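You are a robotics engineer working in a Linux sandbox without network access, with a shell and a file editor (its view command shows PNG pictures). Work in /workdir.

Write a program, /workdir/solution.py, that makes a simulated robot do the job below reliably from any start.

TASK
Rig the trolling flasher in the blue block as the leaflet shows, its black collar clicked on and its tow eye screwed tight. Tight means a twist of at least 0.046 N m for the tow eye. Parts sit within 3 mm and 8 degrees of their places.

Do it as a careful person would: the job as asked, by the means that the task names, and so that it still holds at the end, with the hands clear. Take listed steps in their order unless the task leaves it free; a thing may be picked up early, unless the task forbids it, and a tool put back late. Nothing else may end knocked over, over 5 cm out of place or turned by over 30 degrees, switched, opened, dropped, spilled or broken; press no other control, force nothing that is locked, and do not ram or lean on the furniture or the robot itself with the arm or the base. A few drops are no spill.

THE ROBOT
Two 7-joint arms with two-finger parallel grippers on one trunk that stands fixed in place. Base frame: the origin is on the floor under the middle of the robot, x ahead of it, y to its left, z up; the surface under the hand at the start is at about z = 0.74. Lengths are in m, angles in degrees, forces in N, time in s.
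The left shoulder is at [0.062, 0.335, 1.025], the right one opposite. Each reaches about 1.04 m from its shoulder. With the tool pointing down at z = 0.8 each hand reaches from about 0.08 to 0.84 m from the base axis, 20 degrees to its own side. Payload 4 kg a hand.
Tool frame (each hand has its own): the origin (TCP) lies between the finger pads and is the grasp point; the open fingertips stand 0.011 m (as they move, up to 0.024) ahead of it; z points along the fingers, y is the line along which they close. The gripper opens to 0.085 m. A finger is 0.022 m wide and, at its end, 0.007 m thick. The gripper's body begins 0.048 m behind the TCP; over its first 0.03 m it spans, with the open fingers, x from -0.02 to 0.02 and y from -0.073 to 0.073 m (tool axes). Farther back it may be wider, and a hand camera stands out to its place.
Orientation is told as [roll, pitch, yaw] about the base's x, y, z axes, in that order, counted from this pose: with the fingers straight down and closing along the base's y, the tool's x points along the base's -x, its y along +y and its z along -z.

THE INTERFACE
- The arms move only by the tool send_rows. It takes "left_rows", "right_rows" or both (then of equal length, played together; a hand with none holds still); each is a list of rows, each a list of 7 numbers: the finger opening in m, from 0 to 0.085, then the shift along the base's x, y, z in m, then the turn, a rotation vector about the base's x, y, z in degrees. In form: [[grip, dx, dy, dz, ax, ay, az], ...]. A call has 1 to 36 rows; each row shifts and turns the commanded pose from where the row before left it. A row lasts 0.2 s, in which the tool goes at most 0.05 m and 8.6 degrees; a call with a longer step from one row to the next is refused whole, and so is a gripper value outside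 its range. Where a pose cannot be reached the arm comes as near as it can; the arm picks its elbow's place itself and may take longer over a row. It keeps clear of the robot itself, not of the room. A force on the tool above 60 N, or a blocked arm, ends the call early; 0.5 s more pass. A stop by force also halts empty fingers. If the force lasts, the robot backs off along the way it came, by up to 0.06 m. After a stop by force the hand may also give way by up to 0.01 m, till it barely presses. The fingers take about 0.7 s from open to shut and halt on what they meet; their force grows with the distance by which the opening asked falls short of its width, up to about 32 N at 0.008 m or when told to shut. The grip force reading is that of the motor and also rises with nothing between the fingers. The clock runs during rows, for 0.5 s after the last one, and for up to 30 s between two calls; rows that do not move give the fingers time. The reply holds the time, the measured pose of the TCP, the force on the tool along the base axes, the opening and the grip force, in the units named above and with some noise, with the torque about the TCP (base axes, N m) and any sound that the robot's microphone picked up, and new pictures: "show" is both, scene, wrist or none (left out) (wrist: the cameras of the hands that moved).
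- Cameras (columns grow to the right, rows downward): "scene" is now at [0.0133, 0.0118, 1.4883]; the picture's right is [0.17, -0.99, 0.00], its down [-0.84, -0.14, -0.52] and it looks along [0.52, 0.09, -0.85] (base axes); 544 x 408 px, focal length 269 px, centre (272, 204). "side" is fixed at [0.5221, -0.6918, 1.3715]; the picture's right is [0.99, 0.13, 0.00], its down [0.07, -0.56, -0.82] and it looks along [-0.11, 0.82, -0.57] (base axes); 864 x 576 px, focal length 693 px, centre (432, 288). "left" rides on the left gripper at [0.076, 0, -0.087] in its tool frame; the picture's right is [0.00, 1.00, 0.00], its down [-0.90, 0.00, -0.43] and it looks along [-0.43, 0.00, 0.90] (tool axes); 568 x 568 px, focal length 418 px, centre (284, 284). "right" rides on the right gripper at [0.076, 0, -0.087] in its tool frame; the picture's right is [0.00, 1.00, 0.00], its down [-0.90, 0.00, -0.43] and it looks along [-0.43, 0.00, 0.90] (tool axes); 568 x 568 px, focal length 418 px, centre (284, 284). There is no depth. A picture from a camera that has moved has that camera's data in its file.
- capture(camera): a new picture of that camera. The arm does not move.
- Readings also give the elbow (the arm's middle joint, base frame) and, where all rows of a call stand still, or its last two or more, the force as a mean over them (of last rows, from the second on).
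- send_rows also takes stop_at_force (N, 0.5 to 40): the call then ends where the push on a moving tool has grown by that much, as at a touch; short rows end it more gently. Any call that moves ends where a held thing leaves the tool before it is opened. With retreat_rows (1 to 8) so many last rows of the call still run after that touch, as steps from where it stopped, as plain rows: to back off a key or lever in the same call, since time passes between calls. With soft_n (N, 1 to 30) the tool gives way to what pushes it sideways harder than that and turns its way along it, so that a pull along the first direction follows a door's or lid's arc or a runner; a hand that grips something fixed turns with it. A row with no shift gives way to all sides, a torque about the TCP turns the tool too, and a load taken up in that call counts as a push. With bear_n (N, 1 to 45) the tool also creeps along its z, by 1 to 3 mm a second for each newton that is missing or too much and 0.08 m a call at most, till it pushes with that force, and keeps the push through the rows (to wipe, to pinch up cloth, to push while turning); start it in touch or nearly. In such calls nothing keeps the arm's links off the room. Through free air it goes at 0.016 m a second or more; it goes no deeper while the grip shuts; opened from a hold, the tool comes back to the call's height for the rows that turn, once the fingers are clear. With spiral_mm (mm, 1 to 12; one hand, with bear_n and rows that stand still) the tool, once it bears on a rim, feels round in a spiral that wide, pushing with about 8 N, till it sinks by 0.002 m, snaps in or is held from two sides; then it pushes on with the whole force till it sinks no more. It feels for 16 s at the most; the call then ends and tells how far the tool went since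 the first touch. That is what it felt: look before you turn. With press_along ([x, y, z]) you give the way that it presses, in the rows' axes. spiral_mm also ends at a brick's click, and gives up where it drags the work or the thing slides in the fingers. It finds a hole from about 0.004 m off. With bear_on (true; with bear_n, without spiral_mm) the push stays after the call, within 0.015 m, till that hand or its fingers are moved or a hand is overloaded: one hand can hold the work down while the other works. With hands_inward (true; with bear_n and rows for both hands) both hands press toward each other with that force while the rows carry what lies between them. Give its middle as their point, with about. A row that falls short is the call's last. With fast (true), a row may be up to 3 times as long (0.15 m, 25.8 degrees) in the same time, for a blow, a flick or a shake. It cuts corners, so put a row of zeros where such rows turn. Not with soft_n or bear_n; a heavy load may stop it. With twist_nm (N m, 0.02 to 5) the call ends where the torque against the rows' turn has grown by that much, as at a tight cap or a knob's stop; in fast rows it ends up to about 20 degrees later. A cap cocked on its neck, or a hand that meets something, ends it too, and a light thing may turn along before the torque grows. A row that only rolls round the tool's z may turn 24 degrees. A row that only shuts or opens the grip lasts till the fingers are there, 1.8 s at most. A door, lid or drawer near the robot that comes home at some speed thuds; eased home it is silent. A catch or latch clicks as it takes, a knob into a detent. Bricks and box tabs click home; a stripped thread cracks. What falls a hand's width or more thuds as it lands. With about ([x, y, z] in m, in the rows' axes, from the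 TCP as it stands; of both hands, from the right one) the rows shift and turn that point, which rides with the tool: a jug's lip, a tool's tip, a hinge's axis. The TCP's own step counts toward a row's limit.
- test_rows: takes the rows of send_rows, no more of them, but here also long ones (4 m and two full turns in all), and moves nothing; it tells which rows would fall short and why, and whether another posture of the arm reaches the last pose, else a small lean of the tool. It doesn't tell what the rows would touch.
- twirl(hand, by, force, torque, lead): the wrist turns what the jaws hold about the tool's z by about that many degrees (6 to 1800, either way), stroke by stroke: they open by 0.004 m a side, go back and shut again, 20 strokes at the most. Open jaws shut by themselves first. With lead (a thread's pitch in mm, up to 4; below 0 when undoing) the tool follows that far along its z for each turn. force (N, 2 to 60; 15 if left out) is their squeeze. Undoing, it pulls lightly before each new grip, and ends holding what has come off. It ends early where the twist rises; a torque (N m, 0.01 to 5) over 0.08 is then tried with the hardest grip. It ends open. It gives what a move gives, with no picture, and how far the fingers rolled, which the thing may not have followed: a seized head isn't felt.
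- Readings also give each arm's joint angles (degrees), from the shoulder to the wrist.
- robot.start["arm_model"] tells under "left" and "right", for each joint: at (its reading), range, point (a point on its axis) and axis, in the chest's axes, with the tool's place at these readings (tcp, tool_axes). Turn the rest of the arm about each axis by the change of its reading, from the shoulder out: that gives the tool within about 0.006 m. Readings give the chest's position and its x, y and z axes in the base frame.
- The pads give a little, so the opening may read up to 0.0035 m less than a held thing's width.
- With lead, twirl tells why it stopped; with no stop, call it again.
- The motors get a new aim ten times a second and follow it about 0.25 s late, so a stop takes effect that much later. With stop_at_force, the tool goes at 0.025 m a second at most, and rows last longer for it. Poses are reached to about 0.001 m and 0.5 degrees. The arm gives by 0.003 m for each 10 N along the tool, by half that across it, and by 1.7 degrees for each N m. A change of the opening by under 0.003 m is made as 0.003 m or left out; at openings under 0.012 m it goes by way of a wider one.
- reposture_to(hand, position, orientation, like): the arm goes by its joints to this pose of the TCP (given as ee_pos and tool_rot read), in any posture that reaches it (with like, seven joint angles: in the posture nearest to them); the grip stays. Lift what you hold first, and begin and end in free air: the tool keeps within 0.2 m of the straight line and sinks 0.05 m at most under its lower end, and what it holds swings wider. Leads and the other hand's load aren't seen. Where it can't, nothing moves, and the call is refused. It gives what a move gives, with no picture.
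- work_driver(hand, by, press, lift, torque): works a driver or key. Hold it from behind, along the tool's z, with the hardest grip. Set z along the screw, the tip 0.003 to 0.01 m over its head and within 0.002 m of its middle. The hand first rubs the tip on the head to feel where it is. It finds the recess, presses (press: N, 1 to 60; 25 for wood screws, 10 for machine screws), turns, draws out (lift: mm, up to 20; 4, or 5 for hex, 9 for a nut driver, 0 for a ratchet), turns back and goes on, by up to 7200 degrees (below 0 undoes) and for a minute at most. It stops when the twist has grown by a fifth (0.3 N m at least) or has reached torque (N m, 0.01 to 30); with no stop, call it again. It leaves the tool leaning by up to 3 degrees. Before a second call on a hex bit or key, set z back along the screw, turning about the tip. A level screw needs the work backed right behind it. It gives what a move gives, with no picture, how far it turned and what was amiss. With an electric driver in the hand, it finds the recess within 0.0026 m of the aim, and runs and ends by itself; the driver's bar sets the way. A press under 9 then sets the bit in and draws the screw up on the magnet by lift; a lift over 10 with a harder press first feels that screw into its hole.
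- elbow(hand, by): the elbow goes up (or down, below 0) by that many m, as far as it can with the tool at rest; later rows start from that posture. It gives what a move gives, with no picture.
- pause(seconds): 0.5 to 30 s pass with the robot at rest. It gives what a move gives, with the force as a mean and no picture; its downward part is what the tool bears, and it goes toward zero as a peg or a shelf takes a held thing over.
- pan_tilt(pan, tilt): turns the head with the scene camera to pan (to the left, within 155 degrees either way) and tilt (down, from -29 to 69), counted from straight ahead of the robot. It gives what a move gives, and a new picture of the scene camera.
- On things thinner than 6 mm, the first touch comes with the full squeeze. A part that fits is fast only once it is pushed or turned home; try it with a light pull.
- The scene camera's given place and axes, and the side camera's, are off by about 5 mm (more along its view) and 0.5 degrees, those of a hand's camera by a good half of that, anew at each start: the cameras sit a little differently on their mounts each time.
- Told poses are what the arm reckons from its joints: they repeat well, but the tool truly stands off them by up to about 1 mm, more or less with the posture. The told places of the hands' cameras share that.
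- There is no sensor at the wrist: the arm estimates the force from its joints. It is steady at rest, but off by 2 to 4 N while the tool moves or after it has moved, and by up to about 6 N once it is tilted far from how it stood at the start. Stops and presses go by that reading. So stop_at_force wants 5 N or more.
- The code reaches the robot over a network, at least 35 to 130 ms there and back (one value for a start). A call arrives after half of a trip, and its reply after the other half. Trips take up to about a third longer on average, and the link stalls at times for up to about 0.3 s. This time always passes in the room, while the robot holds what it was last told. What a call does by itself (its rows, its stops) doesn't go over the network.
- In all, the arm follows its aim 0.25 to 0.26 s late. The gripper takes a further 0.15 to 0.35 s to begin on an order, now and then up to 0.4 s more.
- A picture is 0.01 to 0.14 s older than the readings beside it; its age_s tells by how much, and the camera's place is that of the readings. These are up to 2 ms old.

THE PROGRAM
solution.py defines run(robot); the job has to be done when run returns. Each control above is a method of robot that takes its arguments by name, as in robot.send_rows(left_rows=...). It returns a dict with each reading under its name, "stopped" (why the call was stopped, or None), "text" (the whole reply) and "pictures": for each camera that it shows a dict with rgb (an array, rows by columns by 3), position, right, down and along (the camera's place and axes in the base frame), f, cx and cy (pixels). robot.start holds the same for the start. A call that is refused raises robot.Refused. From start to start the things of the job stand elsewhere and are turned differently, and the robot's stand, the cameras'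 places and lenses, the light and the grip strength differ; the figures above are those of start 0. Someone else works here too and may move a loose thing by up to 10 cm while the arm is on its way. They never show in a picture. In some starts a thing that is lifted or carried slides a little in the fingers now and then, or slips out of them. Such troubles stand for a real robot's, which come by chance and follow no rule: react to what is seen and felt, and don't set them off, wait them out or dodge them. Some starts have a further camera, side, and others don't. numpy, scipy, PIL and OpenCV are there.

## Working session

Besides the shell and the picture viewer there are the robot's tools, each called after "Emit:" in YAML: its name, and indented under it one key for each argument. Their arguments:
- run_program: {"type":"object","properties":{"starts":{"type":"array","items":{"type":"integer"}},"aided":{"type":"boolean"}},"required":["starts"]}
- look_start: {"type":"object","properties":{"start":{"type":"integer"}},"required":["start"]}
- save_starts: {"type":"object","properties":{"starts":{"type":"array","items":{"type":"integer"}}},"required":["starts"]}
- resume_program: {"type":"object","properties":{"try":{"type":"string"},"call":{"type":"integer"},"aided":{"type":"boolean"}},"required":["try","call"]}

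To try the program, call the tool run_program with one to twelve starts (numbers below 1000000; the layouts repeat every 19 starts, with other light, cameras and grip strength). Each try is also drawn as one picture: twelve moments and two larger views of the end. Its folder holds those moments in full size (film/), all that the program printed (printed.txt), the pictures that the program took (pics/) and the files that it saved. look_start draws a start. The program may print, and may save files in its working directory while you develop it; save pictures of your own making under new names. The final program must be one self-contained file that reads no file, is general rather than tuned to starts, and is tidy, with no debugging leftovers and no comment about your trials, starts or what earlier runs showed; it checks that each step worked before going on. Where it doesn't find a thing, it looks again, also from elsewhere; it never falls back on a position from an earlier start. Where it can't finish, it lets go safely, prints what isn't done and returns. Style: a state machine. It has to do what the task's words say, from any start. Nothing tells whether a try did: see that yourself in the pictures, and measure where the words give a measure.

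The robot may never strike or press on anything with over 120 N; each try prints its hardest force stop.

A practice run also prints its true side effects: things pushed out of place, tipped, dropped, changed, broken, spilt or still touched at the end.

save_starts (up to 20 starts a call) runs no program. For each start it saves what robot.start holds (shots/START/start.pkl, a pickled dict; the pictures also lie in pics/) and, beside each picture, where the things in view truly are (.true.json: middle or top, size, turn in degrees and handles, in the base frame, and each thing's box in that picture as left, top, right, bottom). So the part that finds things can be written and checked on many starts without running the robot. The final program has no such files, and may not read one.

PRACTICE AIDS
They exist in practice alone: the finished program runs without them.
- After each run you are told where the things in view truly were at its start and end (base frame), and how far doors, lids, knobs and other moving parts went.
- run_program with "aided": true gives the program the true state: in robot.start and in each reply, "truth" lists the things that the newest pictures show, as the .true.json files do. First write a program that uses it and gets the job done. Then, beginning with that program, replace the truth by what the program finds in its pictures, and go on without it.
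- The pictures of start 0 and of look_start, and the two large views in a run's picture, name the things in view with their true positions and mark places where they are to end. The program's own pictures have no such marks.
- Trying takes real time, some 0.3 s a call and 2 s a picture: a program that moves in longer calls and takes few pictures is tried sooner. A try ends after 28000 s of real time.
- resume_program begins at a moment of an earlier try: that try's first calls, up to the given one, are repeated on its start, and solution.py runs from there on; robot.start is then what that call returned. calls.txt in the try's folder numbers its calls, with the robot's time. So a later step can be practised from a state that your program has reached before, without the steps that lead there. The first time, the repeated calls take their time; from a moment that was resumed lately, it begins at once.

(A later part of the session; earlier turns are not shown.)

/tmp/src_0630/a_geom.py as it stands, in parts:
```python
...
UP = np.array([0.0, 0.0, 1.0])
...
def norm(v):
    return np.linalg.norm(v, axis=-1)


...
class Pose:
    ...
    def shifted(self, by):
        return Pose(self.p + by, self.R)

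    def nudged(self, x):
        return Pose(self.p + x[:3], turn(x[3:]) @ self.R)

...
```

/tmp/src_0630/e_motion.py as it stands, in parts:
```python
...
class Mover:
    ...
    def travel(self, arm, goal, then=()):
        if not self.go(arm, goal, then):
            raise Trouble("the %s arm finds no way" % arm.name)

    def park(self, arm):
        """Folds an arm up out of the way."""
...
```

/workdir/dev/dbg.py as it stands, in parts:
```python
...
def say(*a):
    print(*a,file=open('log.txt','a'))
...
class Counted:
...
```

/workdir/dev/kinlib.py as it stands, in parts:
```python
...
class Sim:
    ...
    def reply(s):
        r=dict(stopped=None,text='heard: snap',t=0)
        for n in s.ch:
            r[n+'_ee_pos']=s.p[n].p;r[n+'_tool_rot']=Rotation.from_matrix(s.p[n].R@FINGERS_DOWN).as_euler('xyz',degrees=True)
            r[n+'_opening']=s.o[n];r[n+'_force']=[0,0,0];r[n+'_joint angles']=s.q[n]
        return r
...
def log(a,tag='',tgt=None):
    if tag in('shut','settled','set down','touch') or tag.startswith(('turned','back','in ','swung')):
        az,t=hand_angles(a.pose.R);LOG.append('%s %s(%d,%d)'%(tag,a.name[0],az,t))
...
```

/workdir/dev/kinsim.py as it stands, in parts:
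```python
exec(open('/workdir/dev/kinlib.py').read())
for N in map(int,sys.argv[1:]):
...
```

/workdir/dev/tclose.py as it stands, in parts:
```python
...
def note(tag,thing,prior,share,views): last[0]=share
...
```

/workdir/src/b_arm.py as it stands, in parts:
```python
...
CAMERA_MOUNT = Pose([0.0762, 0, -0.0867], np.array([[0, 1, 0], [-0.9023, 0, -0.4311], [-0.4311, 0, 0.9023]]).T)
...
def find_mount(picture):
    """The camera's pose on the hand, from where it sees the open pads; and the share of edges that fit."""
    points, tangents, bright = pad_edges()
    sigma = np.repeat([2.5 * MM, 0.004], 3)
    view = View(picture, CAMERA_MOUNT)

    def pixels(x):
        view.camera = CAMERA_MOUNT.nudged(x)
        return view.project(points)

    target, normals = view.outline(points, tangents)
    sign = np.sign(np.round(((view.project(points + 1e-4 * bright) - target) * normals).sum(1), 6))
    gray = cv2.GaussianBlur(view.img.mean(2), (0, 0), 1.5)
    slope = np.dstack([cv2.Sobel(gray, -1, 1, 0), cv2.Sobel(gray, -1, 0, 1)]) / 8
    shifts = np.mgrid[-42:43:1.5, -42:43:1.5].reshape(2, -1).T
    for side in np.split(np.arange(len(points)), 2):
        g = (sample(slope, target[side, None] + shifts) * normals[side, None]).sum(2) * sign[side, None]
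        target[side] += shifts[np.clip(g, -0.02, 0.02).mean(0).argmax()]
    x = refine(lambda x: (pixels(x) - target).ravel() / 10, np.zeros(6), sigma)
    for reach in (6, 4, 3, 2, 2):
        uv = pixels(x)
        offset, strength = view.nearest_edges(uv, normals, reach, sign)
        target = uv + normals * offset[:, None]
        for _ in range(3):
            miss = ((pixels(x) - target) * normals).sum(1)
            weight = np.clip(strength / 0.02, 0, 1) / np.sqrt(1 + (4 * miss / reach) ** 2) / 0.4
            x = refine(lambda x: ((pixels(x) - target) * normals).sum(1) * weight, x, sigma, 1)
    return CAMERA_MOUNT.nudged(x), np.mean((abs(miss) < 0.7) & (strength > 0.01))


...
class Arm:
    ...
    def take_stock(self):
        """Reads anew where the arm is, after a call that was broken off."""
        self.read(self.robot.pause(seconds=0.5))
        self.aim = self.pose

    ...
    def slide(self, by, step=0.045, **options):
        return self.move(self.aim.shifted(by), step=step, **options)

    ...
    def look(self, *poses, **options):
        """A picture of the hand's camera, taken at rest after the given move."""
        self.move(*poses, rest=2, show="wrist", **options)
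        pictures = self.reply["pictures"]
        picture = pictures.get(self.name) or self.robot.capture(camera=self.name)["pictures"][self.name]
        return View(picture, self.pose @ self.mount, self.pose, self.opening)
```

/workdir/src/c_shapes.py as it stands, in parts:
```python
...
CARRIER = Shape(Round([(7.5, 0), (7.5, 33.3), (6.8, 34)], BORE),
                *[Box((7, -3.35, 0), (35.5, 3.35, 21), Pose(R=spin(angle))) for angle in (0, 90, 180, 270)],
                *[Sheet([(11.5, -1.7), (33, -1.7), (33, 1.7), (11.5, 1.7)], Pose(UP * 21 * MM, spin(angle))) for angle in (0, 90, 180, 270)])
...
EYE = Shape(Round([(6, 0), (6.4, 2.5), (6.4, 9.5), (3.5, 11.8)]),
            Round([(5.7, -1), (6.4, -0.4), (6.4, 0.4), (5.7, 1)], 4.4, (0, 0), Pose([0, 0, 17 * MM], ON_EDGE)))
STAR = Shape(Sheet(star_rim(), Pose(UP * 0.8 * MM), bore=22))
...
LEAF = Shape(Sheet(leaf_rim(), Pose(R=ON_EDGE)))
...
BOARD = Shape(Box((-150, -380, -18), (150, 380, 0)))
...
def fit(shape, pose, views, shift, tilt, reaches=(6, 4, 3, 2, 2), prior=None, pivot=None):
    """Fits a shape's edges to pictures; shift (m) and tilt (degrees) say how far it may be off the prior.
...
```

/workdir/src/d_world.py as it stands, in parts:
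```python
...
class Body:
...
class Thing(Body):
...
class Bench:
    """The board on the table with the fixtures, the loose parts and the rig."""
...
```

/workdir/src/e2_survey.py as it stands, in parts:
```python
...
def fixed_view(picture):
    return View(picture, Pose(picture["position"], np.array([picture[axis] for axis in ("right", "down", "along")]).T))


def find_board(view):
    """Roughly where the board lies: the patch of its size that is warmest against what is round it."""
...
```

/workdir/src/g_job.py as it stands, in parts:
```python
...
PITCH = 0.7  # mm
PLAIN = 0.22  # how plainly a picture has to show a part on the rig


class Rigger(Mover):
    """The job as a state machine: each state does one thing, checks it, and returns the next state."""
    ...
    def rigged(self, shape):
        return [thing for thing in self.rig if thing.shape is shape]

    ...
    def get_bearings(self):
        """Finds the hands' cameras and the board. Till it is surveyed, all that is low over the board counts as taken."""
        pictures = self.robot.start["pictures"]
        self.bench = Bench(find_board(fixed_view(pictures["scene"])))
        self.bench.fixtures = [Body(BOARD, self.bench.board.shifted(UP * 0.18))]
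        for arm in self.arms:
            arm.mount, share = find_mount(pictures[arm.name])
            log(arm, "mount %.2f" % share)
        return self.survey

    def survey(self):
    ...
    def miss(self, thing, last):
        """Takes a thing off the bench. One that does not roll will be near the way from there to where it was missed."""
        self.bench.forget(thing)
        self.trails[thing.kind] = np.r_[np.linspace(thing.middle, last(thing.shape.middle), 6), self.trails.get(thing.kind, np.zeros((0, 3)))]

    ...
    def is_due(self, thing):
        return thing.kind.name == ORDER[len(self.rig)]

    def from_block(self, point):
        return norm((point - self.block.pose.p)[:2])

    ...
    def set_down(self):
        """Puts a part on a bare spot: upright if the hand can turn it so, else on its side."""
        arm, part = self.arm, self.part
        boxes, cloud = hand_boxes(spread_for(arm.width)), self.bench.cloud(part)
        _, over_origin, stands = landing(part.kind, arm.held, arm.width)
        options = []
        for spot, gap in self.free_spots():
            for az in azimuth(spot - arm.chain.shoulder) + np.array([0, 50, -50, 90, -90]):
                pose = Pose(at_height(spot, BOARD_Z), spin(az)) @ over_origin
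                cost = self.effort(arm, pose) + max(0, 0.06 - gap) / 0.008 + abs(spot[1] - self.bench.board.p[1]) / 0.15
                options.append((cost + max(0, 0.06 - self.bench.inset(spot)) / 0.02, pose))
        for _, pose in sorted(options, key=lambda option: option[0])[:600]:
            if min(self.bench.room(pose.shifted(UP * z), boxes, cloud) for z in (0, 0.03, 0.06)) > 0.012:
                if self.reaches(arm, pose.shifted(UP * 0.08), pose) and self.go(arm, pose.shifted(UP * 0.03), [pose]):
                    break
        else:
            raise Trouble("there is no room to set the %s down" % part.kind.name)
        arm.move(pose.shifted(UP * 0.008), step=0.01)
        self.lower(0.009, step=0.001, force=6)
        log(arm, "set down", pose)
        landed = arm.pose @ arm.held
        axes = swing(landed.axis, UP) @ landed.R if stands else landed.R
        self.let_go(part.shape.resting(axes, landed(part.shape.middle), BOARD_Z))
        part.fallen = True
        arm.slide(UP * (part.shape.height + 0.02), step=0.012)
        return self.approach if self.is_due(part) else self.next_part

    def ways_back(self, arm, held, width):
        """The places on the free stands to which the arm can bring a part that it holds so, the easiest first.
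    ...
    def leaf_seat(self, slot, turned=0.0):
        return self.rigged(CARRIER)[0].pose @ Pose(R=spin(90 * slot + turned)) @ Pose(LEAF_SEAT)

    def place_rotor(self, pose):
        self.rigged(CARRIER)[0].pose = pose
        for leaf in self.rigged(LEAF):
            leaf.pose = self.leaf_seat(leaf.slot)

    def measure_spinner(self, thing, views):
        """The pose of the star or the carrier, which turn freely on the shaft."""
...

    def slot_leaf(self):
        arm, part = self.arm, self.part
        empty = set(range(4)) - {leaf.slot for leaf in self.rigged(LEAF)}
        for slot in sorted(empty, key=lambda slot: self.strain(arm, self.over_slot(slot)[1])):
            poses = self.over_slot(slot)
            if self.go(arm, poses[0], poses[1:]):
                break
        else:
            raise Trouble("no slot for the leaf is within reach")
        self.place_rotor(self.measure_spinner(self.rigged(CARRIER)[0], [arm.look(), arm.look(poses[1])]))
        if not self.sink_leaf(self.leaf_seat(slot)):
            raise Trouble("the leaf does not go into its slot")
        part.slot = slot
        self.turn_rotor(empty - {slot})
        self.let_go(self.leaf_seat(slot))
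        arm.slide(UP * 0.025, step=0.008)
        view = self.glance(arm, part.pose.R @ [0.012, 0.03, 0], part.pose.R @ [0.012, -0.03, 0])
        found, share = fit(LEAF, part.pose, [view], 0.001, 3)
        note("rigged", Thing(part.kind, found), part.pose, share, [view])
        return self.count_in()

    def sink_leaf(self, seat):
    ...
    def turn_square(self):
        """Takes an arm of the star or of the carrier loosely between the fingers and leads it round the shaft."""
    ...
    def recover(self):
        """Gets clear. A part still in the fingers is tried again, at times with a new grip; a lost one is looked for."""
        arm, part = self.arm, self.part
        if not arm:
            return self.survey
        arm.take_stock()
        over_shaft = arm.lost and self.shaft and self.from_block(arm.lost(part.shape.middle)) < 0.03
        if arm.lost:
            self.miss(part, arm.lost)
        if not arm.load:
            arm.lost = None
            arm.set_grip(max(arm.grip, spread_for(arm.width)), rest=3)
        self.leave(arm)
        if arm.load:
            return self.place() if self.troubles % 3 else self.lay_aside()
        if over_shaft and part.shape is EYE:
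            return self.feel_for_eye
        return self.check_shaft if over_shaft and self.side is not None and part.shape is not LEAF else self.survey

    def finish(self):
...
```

```bash
cd /workdir; python3 - <<'E'
import sys;sys.path.insert(0,'/workdir/dev');from sub import sub
sub('g_job.py','''PLAIN = 0.22  # how plainly a picture has to show a part on the rig
''','''PLAIN = 0.22  # how plainly a picture has to show a part on the rig
SLOTTED = 0.5  # the share of a leaf's outline that has to show in its slot
''')
sub('g_job.py','''        """Finds the hands' cameras and the board. Till it is surveyed, all that is low over the board counts as taken."""
        pictures = self.robot.start["pictures"]
        self.bench = Bench(find_board(fixed_view(pictures["scene"])))
        self.bench.fixtures = [Body(BOARD, self.bench.board.shifted(UP * 0.18))]
        for arm in self.arms:
            arm.mount, share = find_mount(pictures[arm.name])
            log(arm, "mount %.2f" % share)
        return self.survey
''','''        """Finds how the cameras sit on the hands, and the board."""
        pictures = self.robot.start["pictures"]
        for arm in self.arms:
            arm.mount = find_mount(pictures[arm.name])
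        return self.place_board(pictures["scene"])

    def look_for_board(self):
        """Looks for the board once more, with the arms out of the way and the head turned elsewhere."""
        for arm in self.arms:
            self.park(arm)
        return self.place_board(self.robot.pan_tilt(pan=8 * (-1) ** self.troubles, tilt=56)["pictures"]["scene"])

    def place_board(self, picture):
        """Till the board is surveyed, all that is low over it counts as taken."""
        self.bench = Bench(find_board(fixed_view(picture)))
        self.bench.fixtures = [Body(BOARD, self.bench.board.shifted(UP * 0.18))]
        return self.survey
''')
sub('b_arm.py','''from where it sees the open pads; and the share of edges that fit."""''','''from where it sees the open pads."""''')
sub('b_arm.py','''    return CAMERA_MOUNT.nudged(x), np.mean((abs(miss) < 0.7) & (strength > 0.01))''','''    return CAMERA_MOUNT.nudged(x)''')
sub('g_job.py','''        part.fallen = True
        arm.slide(UP * (part.shape.height + 0.02), step=0.012)
''','''        part.fallen = True
        if part.shape is LEAF and arm.width < 0.01:
            arm.slide(0.012 * arm.aim.R[:, 1], step=0.003)
        arm.slide(UP * (part.shape.height + 0.02), step=0.012)
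''')
sub('g_job.py','''upright if the hand can turn it so, else on its side."""''','''upright if the hand can turn it so, else on its side. A leaf is tipped off its edge."""''')
sub('g_job.py','''    def slot_leaf(self):
        arm, part = self.arm, self.part
        empty = set(range(4)) - {leaf.slot for leaf in self.rigged(LEAF)}
''','''    def empty_slots(self):
        return set(range(4)) - {leaf.slot for leaf in self.rigged(LEAF)}

    def slot_leaf(self):
        """Stands the held leaf in a slot of the carrier, with its jagged edge inward."""
        arm, part, empty = self.arm, self.part, self.empty_slots()
''')
sub('g_job.py','''        found, share = fit(LEAF, part.pose, [view], 0.001, 3)
        note("rigged", Thing(part.kind, found), part.pose, share, [view])
        return self.count_in()
''','''        share = fit(LEAF, part.pose, [view], 0.001, 3)[1]
        note("rigged", part, None, share, [view])
        return self.count_in() if share > SLOTTED else self.check_slot

    def check_slot(self):
        """Looks from both sides whether a leaf that has left the fingers over the rig stands in the nearest slot."""
        arm, part = self.arm, self.part
        part.slot = min(self.empty_slots(), key=lambda slot: norm(self.leaf_seat(slot).p - part.pose.p))
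        part.pose = self.leaf_seat(part.slot)
        looks = [(part.pose @ self.grasp.tool).shifted(part.pose.R @ [0.025, side, 0.035]) for side in (0.04, -0.04)]
        self.travel(arm, looks[0], looks[1:])
        views = [arm.look(), arm.look(looks[1])]
        self.place_rotor(self.measure_spinner(self.rigged(CARRIER)[0], views))
        part.pose = self.leaf_seat(part.slot)
        share = fit(LEAF, part.pose, views, 0.001, 3)[1]
        note("checked", part, None, share, views)
        if share > SLOTTED:
            return self.count_in()
        self.miss(part, part.pose)
        return self.survey
''')
sub('g_job.py','''        if not arm:
            return self.survey
        arm.take_stock()
        over_shaft = arm.lost and self.shaft and self.from_block(arm.lost(part.shape.middle)) < 0.03
        if arm.lost:
            self.miss(part, arm.lost)
''','''        if not arm:
            return self.survey if self.block else self.look_for_board
        arm.take_stock()
        over_shaft = arm.lost and self.shaft and self.from_block(arm.lost(part.shape.middle)) < 0.03
        if arm.lost:
            self.miss(part, arm.lost)
            part.pose = arm.lost
''')
sub('g_job.py','''        if over_shaft and part.shape is EYE:
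            return self.feel_for_eye
        return self.check_shaft if over_shaft and self.side is not None and part.shape is not LEAF else self.survey
''','''        if over_shaft and self.is_due(part) and self.side is not None:
            return {EYE: self.feel_for_eye, LEAF: self.check_slot}.get(part.shape, self.check_shaft)
        return self.survey
''')
E
cat > dev/d25.py <<'E'

import builtins
def print(*a,**k):
    builtins.print(*a,**k)
    if 'file' not in k: say('!!',*a)
class Test(Rigger):
    done=()
    def once(s,k):
        if k in s.done: return False
        s.done=(*s.done,k);return True
    def survey(s):
        nxt=Rigger.survey(s)
        if s.block and s.once('board'):
            b=s.bench
            for s.troubles in (1,2):
                s.look_for_board();say('BOARD',s.bench.board.p-b.board.p,s.bench.board.yaw);s.bench=b
            s.troubles=0
        return nxt
    def count_in(s):
        if s.part.shape is LEAF and len(s.rigged(LEAF))==int(s.arm.reply['t'])%4 and s.once('slot'):
            say('TEST slot');return s.check_slot
        return Rigger.count_in(s)
    def check_rig(s):
        nxt=Rigger.check_rig(s)
        if s.square and s.once('spin'):
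            k=int(s.arm.reply['t']*10);s.part=s.rigged((STAR,CARRIER)[k%2])[0];a=(-25,12,38,-8)[k//2%4]
            say('TEST spin',s.part.kind.name,a);s.askew=lambda th:a
            try: return s.turn_square()
            finally: del s.askew
        return nxt
def run(robot):
    robot=Counted(robot)
    job=Test(robot)
    try: job.run()
    except SystemExit: pass
    except Exception:
        import traceback;print(traceback.format_exc()[-900:])
E
DRIVE=dev/d25.py ./mk.sh; grep -n "find_mount" -r dev/*.py | head -5
cat dev/kinsim.py | head -60
```

```text
dev/collect.py:6:    for a in job.arms: a.mount,q=find_mount(robot.start['pictures'][a.name])
dev/e4.py:6:        a.mount,q=find_mount(robot.start['pictures'][a.name]);print(a.mount.p,q)
dev/e6.py:4:    for a in m.arms: a.mount,q=find_mount(robot.start['pictures'][a.name])
exec(open('/workdir/dev/kinlib.py').read())
for N in map(int,sys.argv[1:]):
    t0=time.time();r,job=make(N)
    state=job.next_part;LOG.clear();n=0
    while state and n<160:
        try:
            if state==job.next_part and len(job.rig)<18: LOG.append('| '+ORDER[len(job.rig)][:7]+':')
            state=state();n+=1
        except Trouble as e:
            LOG.append('\n  TROUBLE %s in %s %s lean %.0f\n'%(e,state.__name__,job.part.middle.round(3),lean(job.part.pose.axis)))
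            if state==job.finish or len(job.rig)==0: break
            job.arm.load=None;job.leave(job.arm);job.part.pose=Pose(job.shaft.pose(UP*job.stack_height()),job.shaft.pose.R);job.part.slot=0;state=job.count_in()
    print(N,'%.0fs hops %d'%(time.time()-t0,r.hops),' '.join(LOG).replace('shut ','').replace('settled ','>'),flush=True)
```

Emit:
run_program:
  starts: [89,90,91,92,93,94,95,96,97,98,99,200]
  aided: true

```text
start 89: the program ran to its end; ended at 1634 s after 579 calls; force stops 0; side effects: none; picture: runs/025_start89/film.png
truly, at the start (base frame, m): keel weight middle [0.241, -0.06, 0.766], turned 90.0 degrees; green rig bead middle [0.354, 0.208, 0.763], turned -58.0 degrees; star bush middle [0.317, 0.305, 0.767], turned -23.0 degrees; disc star middle [0.44, 0.25, 0.779], turned -90.0 degrees; red rig bead middle [0.279, 0.257, 0.763], turned -71.0 degrees; leaf carrier middle [0.424, 0.107, 0.775], turned -170.0 degrees; core tube middle [0.475, -0.165, 0.783], turned -90.0 degrees; rotor leaf middle [0.461, -0.225, 0.804], turned 0.0 degrees; rotor leaf middle [0.461, -0.27, 0.804], turned 0.0 degrees; rotor leaf middle [0.461, -0.315, 0.804], turned 0.0 degrees; rotor leaf middle [0.461, -0.36, 0.804], turned 0.0 degrees; leaf hood middle [0.378, -0.38, 0.767], turned 101.0 degrees; red rig bead middle [0.522, -0.12, 0.763], turned -64.0 degrees; nose cone middle [0.29, -0.26, 0.765], turned -90.0 degrees; green rig bead middle [0.503, -0.076, 0.763], turned 164.0 degrees; flasher shaft middle [0.35, -0.026, 0.772], turned 0.0 degrees
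truly, at the end (base frame, m): keel weight middle [0.425, -0.04, 0.795], turned 40.0 degrees; green rig bead middle [0.425, -0.04, 0.969], turned -34.0 degrees; star bush middle [0.425, -0.04, 0.822], turned -10.0 degrees; disc star middle [0.425, -0.04, 0.821], turned -77.0 degrees; red rig bead middle [0.425, -0.04, 0.944], turned -67.0 degrees; leaf carrier middle [0.425, -0.04, 0.857], turned -76.0 degrees; core tube middle [0.425, -0.04, 0.9], turned -167.0 degrees; rotor leaf middle [0.403, -0.046, 0.884], turned -166.0 degrees; rotor leaf middle [0.43, -0.062, 0.884], turned -76.0 degrees; rotor leaf middle [0.446, -0.036, 0.884], turned 14.0 degrees; rotor leaf middle [0.419, -0.019, 0.884], turned 104.0 degrees; leaf hood middle [0.425, -0.04, 0.929], turned 119.0 degrees; red rig bead middle [0.425, -0.04, 0.835], turned -64.0 degrees; nose cone middle [0.425, -0.04, 0.956], turned -96.0 degrees; green rig bead middle [0.425, -0.04, 0.808], turned -175.0 degrees; flasher shaft middle [0.425, -0.04, 0.873], turned 89.0 degrees
Step 19: the right arm cannot make way.
Step 19: the right arm cannot make way.
Step 19: the right arm cannot make way.
Step 19: the right arm cannot make way.
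Step 19: the right arm cannot make way.
Step 19: the right arm cannot make way.
Step 19: the right arm cannot make way.
The flasher is rigged.

start 90: the program ran to its end; ended at 1739 s after 594 calls; force stops 0; side effects: none; picture: runs/025_start90/film.png
truly, at the start (base frame, m): keel weight middle [0.253, -0.231, 0.766], turned 121.0 degrees; green rig bead middle [0.383, -0.007, 0.763], turned 78.0 degrees; star bush middle [0.317, 0.333, 0.75], turned -68.0 degrees; disc star middle [0.44, 0.2, 0.779], turned -90.0 degrees; red rig bead middle [0.371, 0.218, 0.763], turned 6.0 degrees; leaf carrier middle [0.488, 0.071, 0.775], turned 38.0 degrees; core tube middle [0.475, -0.215, 0.783], turned -90.0 degrees; rotor leaf middle [0.461, -0.275, 0.804], turned 0.0 degrees; rotor leaf middle [0.461, -0.32, 0.804], turned 0.0 degrees; rotor leaf middle [0.461, -0.365, 0.804], turned 0.0 degrees; rotor leaf middle [0.461, -0.41, 0.804], turned 0.0 degrees; leaf hood middle [0.251, -0.392, 0.767], turned -112.0 degrees; red rig bead middle [0.499, -0.024, 0.763], turned 148.0 degrees; nose cone middle [0.29, -0.31, 0.765], turned -90.0 degrees; green rig bead middle [0.288, -0.031, 0.763], turned 137.0 degrees; flasher shaft middle [0.35, -0.076, 0.772], turned 0.0 degrees
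truly, at the end (base frame, m): keel weight middle [0.426, -0.09, 0.795], turned 142.0 degrees; green rig bead middle [0.426, -0.09, 0.808], turned 79.0 degrees; star bush middle [0.426, -0.09, 0.822], turned 166.0 degrees; disc star middle [0.426, -0.089, 0.821], turned -89.0 degrees; red rig bead middle [0.426, -0.09, 0.944], turned 13.0 degrees; leaf carrier middle [0.426, -0.09, 0.857], turned 0.0 degrees; core tube middle [0.426, -0.09, 0.9], turned -176.0 degrees; rotor leaf middle [0.403, -0.09, 0.884], turned 180.0 degrees; rotor leaf middle [0.427, -0.113, 0.884], turned -90.0 degrees; rotor leaf middle [0.427, -0.067, 0.884], turned 90.0 degrees; rotor leaf middle [0.449, -0.09, 0.884], turned 0.0 degrees; leaf hood middle [0.426, -0.09, 0.929], turned 103.0 degrees; red rig bead middle [0.426, -0.09, 0.835], turned 135.0 degrees; nose cone middle [0.426, -0.09, 0.956], turned -85.0 degrees; green rig bead middle [0.426, -0.09, 0.969], turned 167.0 degrees; flasher shaft middle [0.426, -0.09, 0.873], turned 88.0 degrees
The flasher is rigged.

start 91: the program ran to its end; ended at 2946 s after 1019 calls; force stops 0; side effects: none; picture: runs/025_start91/film.png
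truly, at the start (base frame, m): keel weight middle [0.416, 0.287, 0.766], turned -103.0 degrees; green rig bead middle [0.39, 0.156, 0.763], turned 115.0 degrees; star bush middle [0.49, 0.182, 0.767], turned 59.0 degrees; disc star middle [0.59, 0.2, 0.779], turned -90.0 degrees; red rig bead middle [0.499, 0.073, 0.763], turned 25.0 degrees; leaf carrier middle [0.591, 0.023, 0.775], turned -177.0 degrees; core tube middle [0.625, -0.215, 0.783], turned -90.0 degrees; rotor leaf middle [0.611, -0.275, 0.804], turned 0.0 degrees; rotor leaf middle [0.611, -0.32, 0.804], turned 0.0 degrees; rotor leaf middle [0.611, -0.365, 0.804], turned 0.0 degrees; rotor leaf middle [0.611, -0.41, 0.804], turned 0.0 degrees; leaf hood middle [0.405, -0.151, 0.767], turned 51.0 degrees; red rig bead middle [0.513, -0.311, 0.763], turned 116.0 degrees; nose cone middle [0.44, -0.31, 0.766], turned -90.0 degrees; green rig bead middle [0.663, -0.173, 0.763], turned -137.0 degrees; flasher shaft middle [0.5, -0.076, 0.772], turned 0.0 degrees
truly, at the end (base frame, m): keel weight middle [0.575, -0.09, 0.795], turned -134.0 degrees; green rig bead middle [0.58, -0.09, 0.969], turned 139.0 degrees; star bush middle [0.576, -0.09, 0.822], turned 50.0 degrees; disc star middle [0.576, -0.09, 0.821], turned -87.0 degrees; red rig bead middle [0.576, -0.09, 0.835], turned 36.0 degrees; leaf carrier middle [0.577, -0.09, 0.857], turned -176.0 degrees; core tube middle [0.578, -0.09, 0.9], turned 166.0 degrees; rotor leaf middle [0.601, -0.089, 0.884], turned 4.0 degrees; rotor leaf middle [0.557, -0.091, 0.885], turned -176.0 degrees; rotor leaf middle [0.577, -0.068, 0.884], turned 94.0 degrees; rotor leaf middle [0.581, -0.112, 0.884], turned -86.0 degrees; leaf hood middle [0.579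, -0.09, 0.929], turned 63.0 degrees; red rig bead middle [0.579, -0.09, 0.944], turned 123.0 degrees; nose cone middle [0.579, -0.09, 0.956], turned -75.0 degrees; green rig bead middle [0.576, -0.09, 0.808], turned 170.0 degrees; flasher shaft middle [0.577, -0.09, 0.873], turned 90.0 degrees
Step 9: the core tube slipped from the fingers.
Step 9: the core tube is not where it was.
Step 9: the core tube is not where it was.
Step 9: the core tube is not to be seen.
Step 9: the core tube is not to be seen.
Step 9: the core tube does not come to lie as it should.
The flasher is rigged.

start 92: the program ran to its end; ended at 1752 s after 613 calls; force stops 0; side effects: none; picture: runs/025_start92/film.png
truly, at the start (base frame, m): keel weight middle [0.249, -0.055, 0.766], turned -79.0 degrees; green rig bead middle [0.228, 0.305, 0.745], turned 165.0 degrees; star bush middle [0.319, 0.203, 0.767], turned 94.0 degrees; disc star middle [0.44, 0.25, 0.779], turned -90.0 degrees; red rig bead middle [0.336, 0.32, 0.763], turned -47.0 degrees; leaf carrier middle [0.455, 0.115, 0.775], turned -90.0 degrees; core tube middle [0.475, -0.165, 0.783], turned -90.0 degrees; rotor leaf middle [0.461, -0.225, 0.804], turned 0.0 degrees; rotor leaf middle [0.461, -0.27, 0.804], turned 0.0 degrees; rotor leaf middle [0.461, -0.315, 0.804], turned 0.0 degrees; rotor leaf middle [0.461, -0.36, 0.804], turned 0.0 degrees; leaf hood middle [0.229, -0.181, 0.765], turned -178.0 degrees; red rig bead middle [0.296, -0.04, 0.763], turned 15.0 degrees; nose cone middle [0.29, -0.26, 0.765], turned -90.0 degrees; green rig bead middle [0.417, -0.267, 0.763], turned -54.0 degrees; flasher shaft middle [0.35, -0.026, 0.772], turned 0.0 degrees
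truly, at the end (base frame, m): keel weight middle [0.425, -0.04, 0.795], turned -110.0 degrees; green rig bead middle [0.425, -0.04, 0.969], turned -150.0 degrees; star bush middle [0.425, -0.04, 0.822], turned 99.0 degrees; disc star middle [0.425, -0.04, 0.821], turned -81.0 degrees; leaf carrier middle [0.425, -0.04, 0.857], turned 7.0 degrees; core tube middle [0.425, -0.04, 0.9], turned -173.0 degrees; rotor leaf middle [0.402, -0.042, 0.884], turned -173.0 degrees; rotor leaf middle [0.426, -0.063, 0.884], turned -82.0 degrees; rotor leaf middle [0.446, -0.038, 0.884], turned 7.0 degrees; rotor leaf middle [0.421, -0.019, 0.884], turned 98.0 degrees; leaf hood middle [0.425, -0.04, 0.929], turned 110.0 degrees; red rig bead middle [0.425, -0.04, 0.835], turned 169.0 degrees; nose cone middle [0.425, -0.04, 0.956], turned -82.0 degrees; green rig bead middle [0.425, -0.04, 0.808], turned -110.0 degrees; flasher shaft middle [0.425, -0.04, 0.873], turned 88.0 degrees; star collar middle [0.425, -0.04, 0.826], turned 116.0 degrees
Step 19: the right arm cannot make way.
Step 19: the right arm cannot make way.
Step 19: the right arm cannot make way.
Step 19: the right arm cannot make way.
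Step 19: the right arm cannot make way.
Step 19: the right arm cannot make way.
Step 19: the right arm cannot make way.
The flasher is rigged.

start 93: the program ran to its end; ended at 1899 s after 676 calls; force stops 0; side effects: none; picture: runs/025_start93/film.png
truly, at the start (base frame, m): keel weight middle [0.291, 0.105, 0.766], turned 102.0 degrees; green rig bead middle [0.31, 0.16, 0.763], turned -54.0 degrees; star bush middle [0.29, 0.016, 0.767], turned 121.0 degrees; disc star middle [0.49, 0.3, 0.779], turned -90.0 degrees; red rig bead middle [0.399, 0.346, 0.763], turned 119.0 degrees; leaf carrier middle [0.289, 0.23, 0.775], turned 89.0 degrees; core tube middle [0.525, -0.115, 0.783], turned -90.0 degrees; rotor leaf middle [0.511, -0.175, 0.804], turned 0.0 degrees; rotor leaf middle [0.511, -0.22, 0.804], turned 0.0 degrees; rotor leaf middle [0.511, -0.265, 0.804], turned 0.0 degrees; rotor leaf middle [0.511, -0.31, 0.804], turned 0.0 degrees; leaf hood middle [0.336, -0.326, 0.767], turned -80.0 degrees; red rig bead middle [0.557, -0.221, 0.763], turned 8.0 degrees; nose cone middle [0.34, -0.21, 0.765], turned -90.0 degrees; green rig bead middle [0.562, 0.005, 0.763], turned -148.0 degrees; flasher shaft middle [0.4, 0.024, 0.772], turned 0.0 degrees
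truly, at the end (base frame, m): keel weight middle [0.475, 0.01, 0.795], turned 124.0 degrees; green rig bead middle [0.477, 0.01, 0.969], turned -83.0 degrees; star bush middle [0.476, 0.01, 0.822], turned 84.0 degrees; disc star middle [0.476, 0.01, 0.821], turned -89.0 degrees; leaf carrier middle [0.476, 0.01, 0.857], turned 92.0 degrees; core tube middle [0.477, 0.01, 0.9], turned -7.0 degrees; rotor leaf middle [0.476, -0.011, 0.884], turned -88.0 degrees; rotor leaf middle [0.476, 0.033, 0.884], turned 92.0 degrees; rotor leaf middle [0.455, 0.01, 0.884], turned -178.0 degrees; rotor leaf middle [0.499, 0.012, 0.884], turned 2.0 degrees; leaf hood middle [0.477, 0.01, 0.929], turned -73.0 degrees; nose cone middle [0.477, 0.01, 0.956], turned -79.0 degrees; green rig bead middle [0.475, 0.01, 0.808], turned -156.0 degrees; flasher shaft middle [0.476, 0.01, 0.873], turned -90.0 degrees; star collar middle [0.476, 0.01, 0.826], turned 80.0 degrees; tow eye middle [0.477, 0.01, 0.989], turned 162.0 degrees
Step 2: the keel weight is not where it was.
Step 11: the leaf slipped from the fingers.
The flasher is rigged.

start 94: the program ran to its end; ended at 1676 s after 595 calls; force stops 0; side effects: none; picture: runs/025_start94/film.png
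truly, at the start (base frame, m): keel weight middle [0.317, 0.431, 0.766], turned -28.0 degrees; green rig bead middle [0.294, 0.319, 0.763], turned 123.0 degrees; star bush middle [0.348, 0.219, 0.767], turned 19.0 degrees; disc star middle [0.49, 0.35, 0.779], turned -90.0 degrees; red rig bead middle [0.388, 0.353, 0.763], turned -158.0 degrees; leaf carrier middle [0.542, 0.227, 0.775], turned -117.0 degrees; core tube middle [0.525, -0.065, 0.783], turned -90.0 degrees; rotor leaf middle [0.511, -0.125, 0.804], turned 0.0 degrees; rotor leaf middle [0.511, -0.17, 0.804], turned 0.0 degrees; rotor leaf middle [0.511, -0.215, 0.804], turned 0.0 degrees; rotor leaf middle [0.511, -0.26, 0.804], turned 0.0 degrees; leaf hood middle [0.312, -0.271, 0.767], turned 89.0 degrees; red rig bead middle [0.412, -0.063, 0.763], turned -78.0 degrees; nose cone middle [0.34, -0.16, 0.766], turned -90.0 degrees; green rig bead middle [0.471, -0.092, 0.763], turned -45.0 degrees; flasher shaft middle [0.4, 0.074, 0.772], turned 0.0 degrees
truly, at the end (base frame, m): keel weight middle [0.474, 0.06, 0.795], turned -120.0 degrees; green rig bead middle [0.47, 0.06, 0.969], turned 104.0 degrees; star bush middle [0.474, 0.06, 0.822], turned 10.0 degrees; disc star middle [0.474, 0.061, 0.821], turned -88.0 degrees; red rig bead middle [0.471, 0.06, 0.944], turned -157.0 degrees; leaf carrier middle [0.473, 0.06, 0.857], turned -90.0 degrees; core tube middle [0.472, 0.06, 0.9], turned -27.0 degrees; rotor leaf middle [0.472, 0.082, 0.884], turned 90.0 degrees; rotor leaf middle [0.449, 0.061, 0.884], turned -180.0 degrees; rotor leaf middle [0.472, 0.038, 0.884], turned -90.0 degrees; rotor leaf middle [0.493, 0.06, 0.885], turned 0.0 degrees; leaf hood middle [0.471, 0.06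, 0.929], turned 98.0 degrees; red rig bead middle [0.474, 0.06, 0.835], turned -155.0 degrees; nose cone middle [0.471, 0.06, 0.956], turned -81.0 degrees; green rig bead middle [0.474, 0.06, 0.808], turned -111.0 degrees; flasher shaft middle [0.473, 0.06, 0.873], turned -90.0 degrees
The flasher is rigged.

start 95: the program ran to its end; ended at 2059 s after 788 calls; force stops 0; side effects: none; picture: runs/025_start95/film.png
truly, at the start (base frame, m): keel weight middle [0.462, 0.298, 0.766], turned -41.0 degrees; green rig bead middle [0.575, 0.446, 0.746], turned -15.0 degrees; star bush middle [0.433, 0.359, 0.767], turned -77.0 degrees; disc star middle [0.54, 0.35, 0.779], turned -90.0 degrees; red rig bead middle [0.397, 0.446, 0.746], turned -178.0 degrees; leaf carrier middle [0.536, 0.213, 0.775], turned -64.0 degrees; core tube middle [0.575, -0.065, 0.783], turned -90.0 degrees; rotor leaf middle [0.561, -0.125, 0.804], turned 0.0 degrees; rotor leaf middle [0.561, -0.17, 0.804], turned 0.0 degrees; rotor leaf middle [0.561, -0.215, 0.804], turned 0.0 degrees; rotor leaf middle [0.561, -0.26, 0.804], turned 0.0 degrees; leaf hood middle [0.34, 0.059, 0.767], turned -125.0 degrees; red rig bead middle [0.416, -0.028, 0.763], turned 78.0 degrees; nose cone middle [0.39, -0.16, 0.766], turned -90.0 degrees; green rig bead middle [0.619, -0.07, 0.763], turned 88.0 degrees; flasher shaft middle [0.45, 0.074, 0.772], turned 0.0 degrees
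truly, at the end (base frame, m): keel weight middle [0.524, 0.06, 0.795], turned -83.0 degrees; star bush middle [0.524, 0.06, 0.822], turned -64.0 degrees; disc star middle [0.524, 0.06, 0.821], turned -87.0 degrees; leaf carrier middle [0.523, 0.06, 0.857], turned 177.0 degrees; core tube middle [0.522, 0.06, 0.9], turned 86.0 degrees; rotor leaf middle [0.543, 0.059, 0.885], turned -3.0 degrees; rotor leaf middle [0.52, 0.038, 0.884], turned -93.0 degrees; rotor leaf middle [0.522, 0.083, 0.884], turned 87.0 degrees; rotor leaf middle [0.499, 0.06, 0.884], turned 177.0 degrees; leaf hood middle [0.521, 0.06, 0.929], turned -156.0 degrees; red rig bead middle [0.524, 0.06, 0.835], turned 42.0 degrees; nose cone middle [0.52, 0.06, 0.956], turned -86.0 degrees; green rig bead middle [0.524, 0.06, 0.808], turned 116.0 degrees; flasher shaft middle [0.523, 0.06, 0.873], turned -90.0 degrees; star collar middle [0.524, 0.06, 0.826], turned -106.0 degrees; tow eye middle [0.52, 0.06, 0.989], turned 130.0 degrees
Step 1: the shaft does not go into the block.
Step 7: the red bead is not between the fingers.
Step 9: the core tube slipped from the fingers.
The flasher is rigged.

start 96: the program ran to its end; ended at 1887 s after 694 calls; force stops 0; side effects: none; picture: runs/025_start96/film.png
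truly, at the start (base frame, m): keel weight middle [0.464, 0.27, 0.766], turned 75.0 degrees; green rig bead middle [0.55, 0.4, 0.745], turned 19.0 degrees; star bush middle [0.391, 0.238, 0.767], turned 97.0 degrees; disc star middle [0.54, 0.3, 0.779], turned -90.0 degrees; red rig bead middle [0.358, 0.023, 0.763], turned 0.0 degrees; leaf carrier middle [0.563, 0.12, 0.775], turned -177.0 degrees; core tube middle [0.575, -0.115, 0.783], turned -90.0 degrees; rotor leaf middle [0.561, -0.175, 0.804], turned 0.0 degrees; rotor leaf middle [0.561, -0.22, 0.804], turned 0.0 degrees; rotor leaf middle [0.561, -0.265, 0.804], turned 0.0 degrees; rotor leaf middle [0.561, -0.31, 0.804], turned 0.0 degrees; leaf hood middle [0.423, -0.33, 0.767], turned -134.0 degrees; red rig bead middle [0.648, -0.238, 0.745], turned -165.0 degrees; nose cone middle [0.39, -0.21, 0.766], turned -90.0 degrees; green rig bead middle [0.406, -0.022, 0.763], turned -86.0 degrees; flasher shaft middle [0.45, 0.024, 0.772], turned 0.0 degrees
truly, at the end (base frame, m): keel weight middle [0.526, 0.01, 0.795], turned 68.0 degrees; green rig bead middle [0.53, 0.01, 0.969], turned 50.0 degrees; star bush middle [0.527, 0.01, 0.822], turned 45.0 degrees; disc star middle [0.527, 0.01, 0.821], turned 7.0 degrees; red rig bead middle [0.527, 0.01, 0.835], turned 45.0 degrees; leaf carrier middle [0.527, 0.01, 0.857], turned -180.0 degrees; core tube middle [0.529, 0.01, 0.9], turned -90.0 degrees; rotor leaf middle [0.551, 0.01, 0.884], turned 0.0 degrees; rotor leaf middle [0.529, 0.032, 0.884], turned 90.0 degrees; rotor leaf middle [0.507, 0.01, 0.885], turned -180.0 degrees; rotor leaf middle [0.529, -0.012, 0.884], turned -90.0 degrees; leaf hood middle [0.529, 0.01, 0.929], turned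 -133.0 degrees; red rig bead middle [0.529, 0.01, 0.944], turned -148.0 degrees; nose cone middle [0.53, 0.01, 0.956], turned -67.0 degrees; green rig bead middle [0.526, 0.01, 0.808], turned -75.0 degrees; flasher shaft middle [0.527, 0.01, 0.873], turned -90.0 degrees
Not done: setting the star and the rotor square.

start 97: the program ran to its end; ended at 2115 s after 834 calls; force stops 0; side effects: none; picture: runs/025_start97/film.png
truly, at the start (base frame, m): keel weight middle [0.449, 0.114, 0.766], turned 41.0 degrees; green rig bead middle [0.531, 0.05, 0.763], turned -44.0 degrees; star bush middle [0.337, -0.052, 0.767], turned -133.0 degrees; disc star middle [0.54, 0.25, 0.779], turned -90.0 degrees; red rig bead middle [0.322, 0.111, 0.745], turned -58.0 degrees; leaf carrier middle [0.395, 0.32, 0.775], turned -103.0 degrees; core tube middle [0.575, -0.165, 0.783], turned -90.0 degrees; rotor leaf middle [0.561, -0.225, 0.804], turned 0.0 degrees; rotor leaf middle [0.561, -0.27, 0.804], turned 0.0 degrees; rotor leaf middle [0.561, -0.315, 0.804], turned 0.0 degrees; rotor leaf middle [0.561, -0.36, 0.804], turned 0.0 degrees; leaf hood middle [0.376, -0.328, 0.767], turned 177.0 degrees; red rig bead middle [0.418, -0.03, 0.763], turned -165.0 degrees; nose cone middle [0.39, -0.26, 0.766], turned -90.0 degrees; green rig bead middle [0.406, -0.135, 0.763], turned 108.0 degrees; flasher shaft middle [0.45, -0.026, 0.772], turned 0.0 degrees
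truly, at the end (base frame, m): keel weight middle [0.526, -0.04, 0.795], turned 50.0 degrees; green rig bead middle [0.526, -0.04, 0.808], turned 6.0 degrees; star bush middle [0.526, -0.04, 0.822], turned -99.0 degrees; disc star middle [0.526, -0.04, 0.821], turned -91.0 degrees; red rig bead middle [0.53, -0.039, 0.944], turned -15.0 degrees; leaf carrier middle [0.527, -0.04, 0.857], turned -175.0 degrees; core tube middle [0.528, -0.04, 0.9], turned -94.0 degrees; rotor leaf middle [0.507, -0.041, 0.885], turned -175.0 degrees; rotor leaf middle [0.53, -0.061, 0.884], turned -85.0 degrees; rotor leaf middle [0.55, -0.039, 0.884], turned 5.0 degrees; rotor leaf middle [0.526, -0.018, 0.884], turned 95.0 degrees; leaf hood middle [0.529, -0.039, 0.929], turned -171.0 degrees; red rig bead middle [0.527, -0.04, 0.835], turned -166.0 degrees; nose cone middle [0.53, -0.039, 0.956], turned -177.0 degrees; green rig bead middle [0.53, -0.039, 0.969], turned 94.0 degrees; flasher shaft middle [0.527, -0.04, 0.873], turned 90.0 degrees
Step 3: the green bead slipped from the fingers.
Step 16: the nose cone slipped from the fingers.
Step 16: the nose cone is not between the fingers.
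Step 16: the nose cone is not between the fingers.
Step 16: the nose cone is not between the fingers.
Step 16: the nose cone does not come to lie as it should.
The flasher is rigged.

start 98: the program ran to its end; ended at 1666 s after 608 calls; force stops 0; side effects: none; picture: runs/025_start98/film.png
truly, at the start (base frame, m): keel weight middle [0.368, 0.255, 0.766], turned -40.0 degrees; green rig bead middle [0.46, 0.118, 0.763], turned 136.0 degrees; star bush middle [0.382, 0.058, 0.767], turned 158.0 degrees; disc star middle [0.54, 0.2, 0.779], turned -90.0 degrees; red rig bead middle [0.351, 0.22, 0.763], turned 151.0 degrees; leaf carrier middle [0.315, -0.085, 0.769], turned -12.0 degrees; core tube middle [0.575, -0.215, 0.783], turned -90.0 degrees; rotor leaf middle [0.561, -0.275, 0.804], turned 0.0 degrees; rotor leaf middle [0.561, -0.32, 0.804], turned 0.0 degrees; rotor leaf middle [0.561, -0.365, 0.804], turned 0.0 degrees; rotor leaf middle [0.561, -0.41, 0.804], turned 0.0 degrees; leaf hood middle [0.354, -0.441, 0.767], turned 40.0 degrees; red rig bead middle [0.459, -0.227, 0.763], turned 17.0 degrees; nose cone middle [0.39, -0.31, 0.766], turned -90.0 degrees; green rig bead middle [0.646, -0.203, 0.745], turned 43.0 degrees; flasher shaft middle [0.45, -0.076, 0.772], turned 0.0 degrees
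truly, at the end (base frame, m): keel weight middle [0.525, -0.09, 0.795], turned -49.0 degrees; green rig bead middle [0.528, -0.09, 0.969], turned 138.0 degrees; star bush middle [0.526, -0.091, 0.822], turned 140.0 degrees; disc star middle [0.526, -0.091, 0.821], turned -2.0 degrees; red rig bead middle [0.528, -0.09, 0.944], turned 133.0 degrees; leaf carrier middle [0.526, -0.091, 0.857], turned 92.0 degrees; core tube middle [0.527, -0.09, 0.9], turned -110.0 degrees; rotor leaf middle [0.506, -0.092, 0.885], turned -178.0 degrees; rotor leaf middle [0.528, -0.113, 0.884], turned -88.0 degrees; rotor leaf middle [0.549, -0.091, 0.884], turned 2.0 degrees; rotor leaf middle [0.527, -0.069, 0.884], turned 92.0 degrees; leaf hood middle [0.528, -0.09, 0.929], turned 129.0 degrees; red rig bead middle [0.526, -0.09, 0.835], turned 29.0 degrees; nose cone middle [0.528, -0.09, 0.956], turned -110.0 degrees; green rig bead middle [0.525, -0.09, 0.808], turned -40.0 degrees; flasher shaft middle [0.527, -0.09, 0.873], turned 90.0 degrees
The flasher is rigged.

start 99: the program ran to its end; ended at 1538 s after 575 calls; force stops 0; side effects: none; picture: runs/025_start99/film.png
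truly, at the start (base frame, m): keel weight middle [0.264, 0.26, 0.766], turned 13.0 degrees; green rig bead middle [0.304, 0.158, 0.763], turned -151.0 degrees; star bush middle [0.244, 0.011, 0.767], turned 142.0 degrees; disc star middle [0.44, 0.2, 0.779], turned -90.0 degrees; red rig bead middle [0.228, -0.149, 0.745], turned -116.0 degrees; leaf carrier middle [0.471, 0.019, 0.775], turned -159.0 degrees; core tube middle [0.475, -0.215, 0.783], turned -90.0 degrees; rotor leaf middle [0.461, -0.275, 0.804], turned 0.0 degrees; rotor leaf middle [0.461, -0.32, 0.804], turned 0.0 degrees; rotor leaf middle [0.461, -0.365, 0.804], turned 0.0 degrees; rotor leaf middle [0.461, -0.41, 0.804], turned 0.0 degrees; leaf hood middle [0.349, -0.392, 0.767], turned 46.0 degrees; red rig bead middle [0.265, -0.106, 0.763], turned -90.0 degrees; nose cone middle [0.29, -0.31, 0.766], turned -90.0 degrees; green rig bead middle [0.508, -0.158, 0.763], turned 57.0 degrees; flasher shaft middle [0.35, -0.076, 0.772], turned 0.0 degrees
truly, at the end (base frame, m): keel weight middle [0.426, -0.09, 0.795], turned 18.0 degrees; green rig bead middle [0.43, -0.089, 0.969], turned -100.0 degrees; star bush middle [0.427, -0.09, 0.822], turned -167.0 degrees; disc star middle [0.427, -0.09, 0.821], turned -92.0 degrees; red rig bead middle [0.429, -0.089, 0.944], turned -73.0 degrees; leaf carrier middle [0.427, -0.09, 0.857], turned -179.0 degrees; core tube middle [0.428, -0.089, 0.9], turned -170.0 degrees; rotor leaf middle [0.407, -0.091, 0.885], turned -179.0 degrees; rotor leaf middle [0.429, -0.112, 0.884], turned -89.0 degrees; rotor leaf middle [0.428, -0.068, 0.884], turned 91.0 degrees; rotor leaf middle [0.451, -0.09, 0.884], turned 1.0 degrees; leaf hood middle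 [0.429, -0.09, 0.929], turned 54.0 degrees; red rig bead middle [0.427, -0.09, 0.835], turned -62.0 degrees; nose cone middle [0.43, -0.09, 0.956], turned -81.0 degrees; green rig bead middle [0.426, -0.09, 0.808], turned 28.0 degrees; flasher shaft middle [0.427, -0.09, 0.873], turned 90.0 degrees
The flasher is rigged.

start 200: the program ran to its end; ended at 1544 s after 560 calls; force stops 0; side effects: none; picture: runs/025_start200/film.png
truly, at the start (base frame, m): keel weight middle [0.38, 0.381, 0.766], turned -37.0 degrees; green rig bead middle [0.514, 0.17, 0.763], turned -171.0 degrees; star bush middle [0.552, 0.419, 0.767], turned 96.0 degrees; disc star middle [0.54, 0.35, 0.779], turned -90.0 degrees; red rig bead middle [0.42, 0.215, 0.763], turned -175.0 degrees; leaf carrier middle [0.598, 0.176, 0.775], turned -120.0 degrees; core tube middle [0.575, -0.065, 0.783], turned -90.0 degrees; rotor leaf middle [0.561, -0.125, 0.804], turned 0.0 degrees; rotor leaf middle [0.561, -0.17, 0.804], turned 0.0 degrees; rotor leaf middle [0.561, -0.215, 0.804], turned 0.0 degrees; rotor leaf middle [0.561, -0.26, 0.804], turned 0.0 degrees; leaf hood middle [0.481, -0.262, 0.767], turned 57.0 degrees; red rig bead middle [0.475, -0.142, 0.763], turned 171.0 degrees; nose cone middle [0.39, -0.16, 0.766], turned -90.0 degrees; green rig bead middle [0.371, 0.109, 0.763], turned 71.0 degrees; flasher shaft middle [0.45, 0.074, 0.772], turned 0.0 degrees
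truly, at the end (base frame, m): keel weight middle [0.525, 0.06, 0.795], turned -55.0 degrees; green rig bead middle [0.524, 0.06, 0.808], turned -163.0 degrees; star bush middle [0.524, 0.06, 0.822], turned 92.0 degrees; disc star middle [0.524, 0.06, 0.821], turned -88.0 degrees; red rig bead middle [0.524, 0.06, 0.835], turned -113.0 degrees; leaf carrier middle [0.523, 0.06, 0.857], turned -90.0 degrees; core tube middle [0.522, 0.06, 0.9], turned -41.0 degrees; rotor leaf middle [0.522, 0.082, 0.884], turned 90.0 degrees; rotor leaf middle [0.5, 0.059, 0.884], turned -180.0 degrees; rotor leaf middle [0.522, 0.037, 0.884], turned -89.0 degrees; rotor leaf middle [0.544, 0.06, 0.885], turned 1.0 degrees; leaf hood middle [0.522, 0.06, 0.929], turned 56.0 degrees; red rig bead middle [0.521, 0.06, 0.944], turned 170.0 degrees; nose cone middle [0.521, 0.06, 0.956], turned -120.0 degrees; green rig bead middle [0.521, 0.06, 0.969], turned 61.0 degrees; flasher shaft middle [0.523, 0.06, 0.873], turned -90.0 degrees
The flasher is rigged.
```

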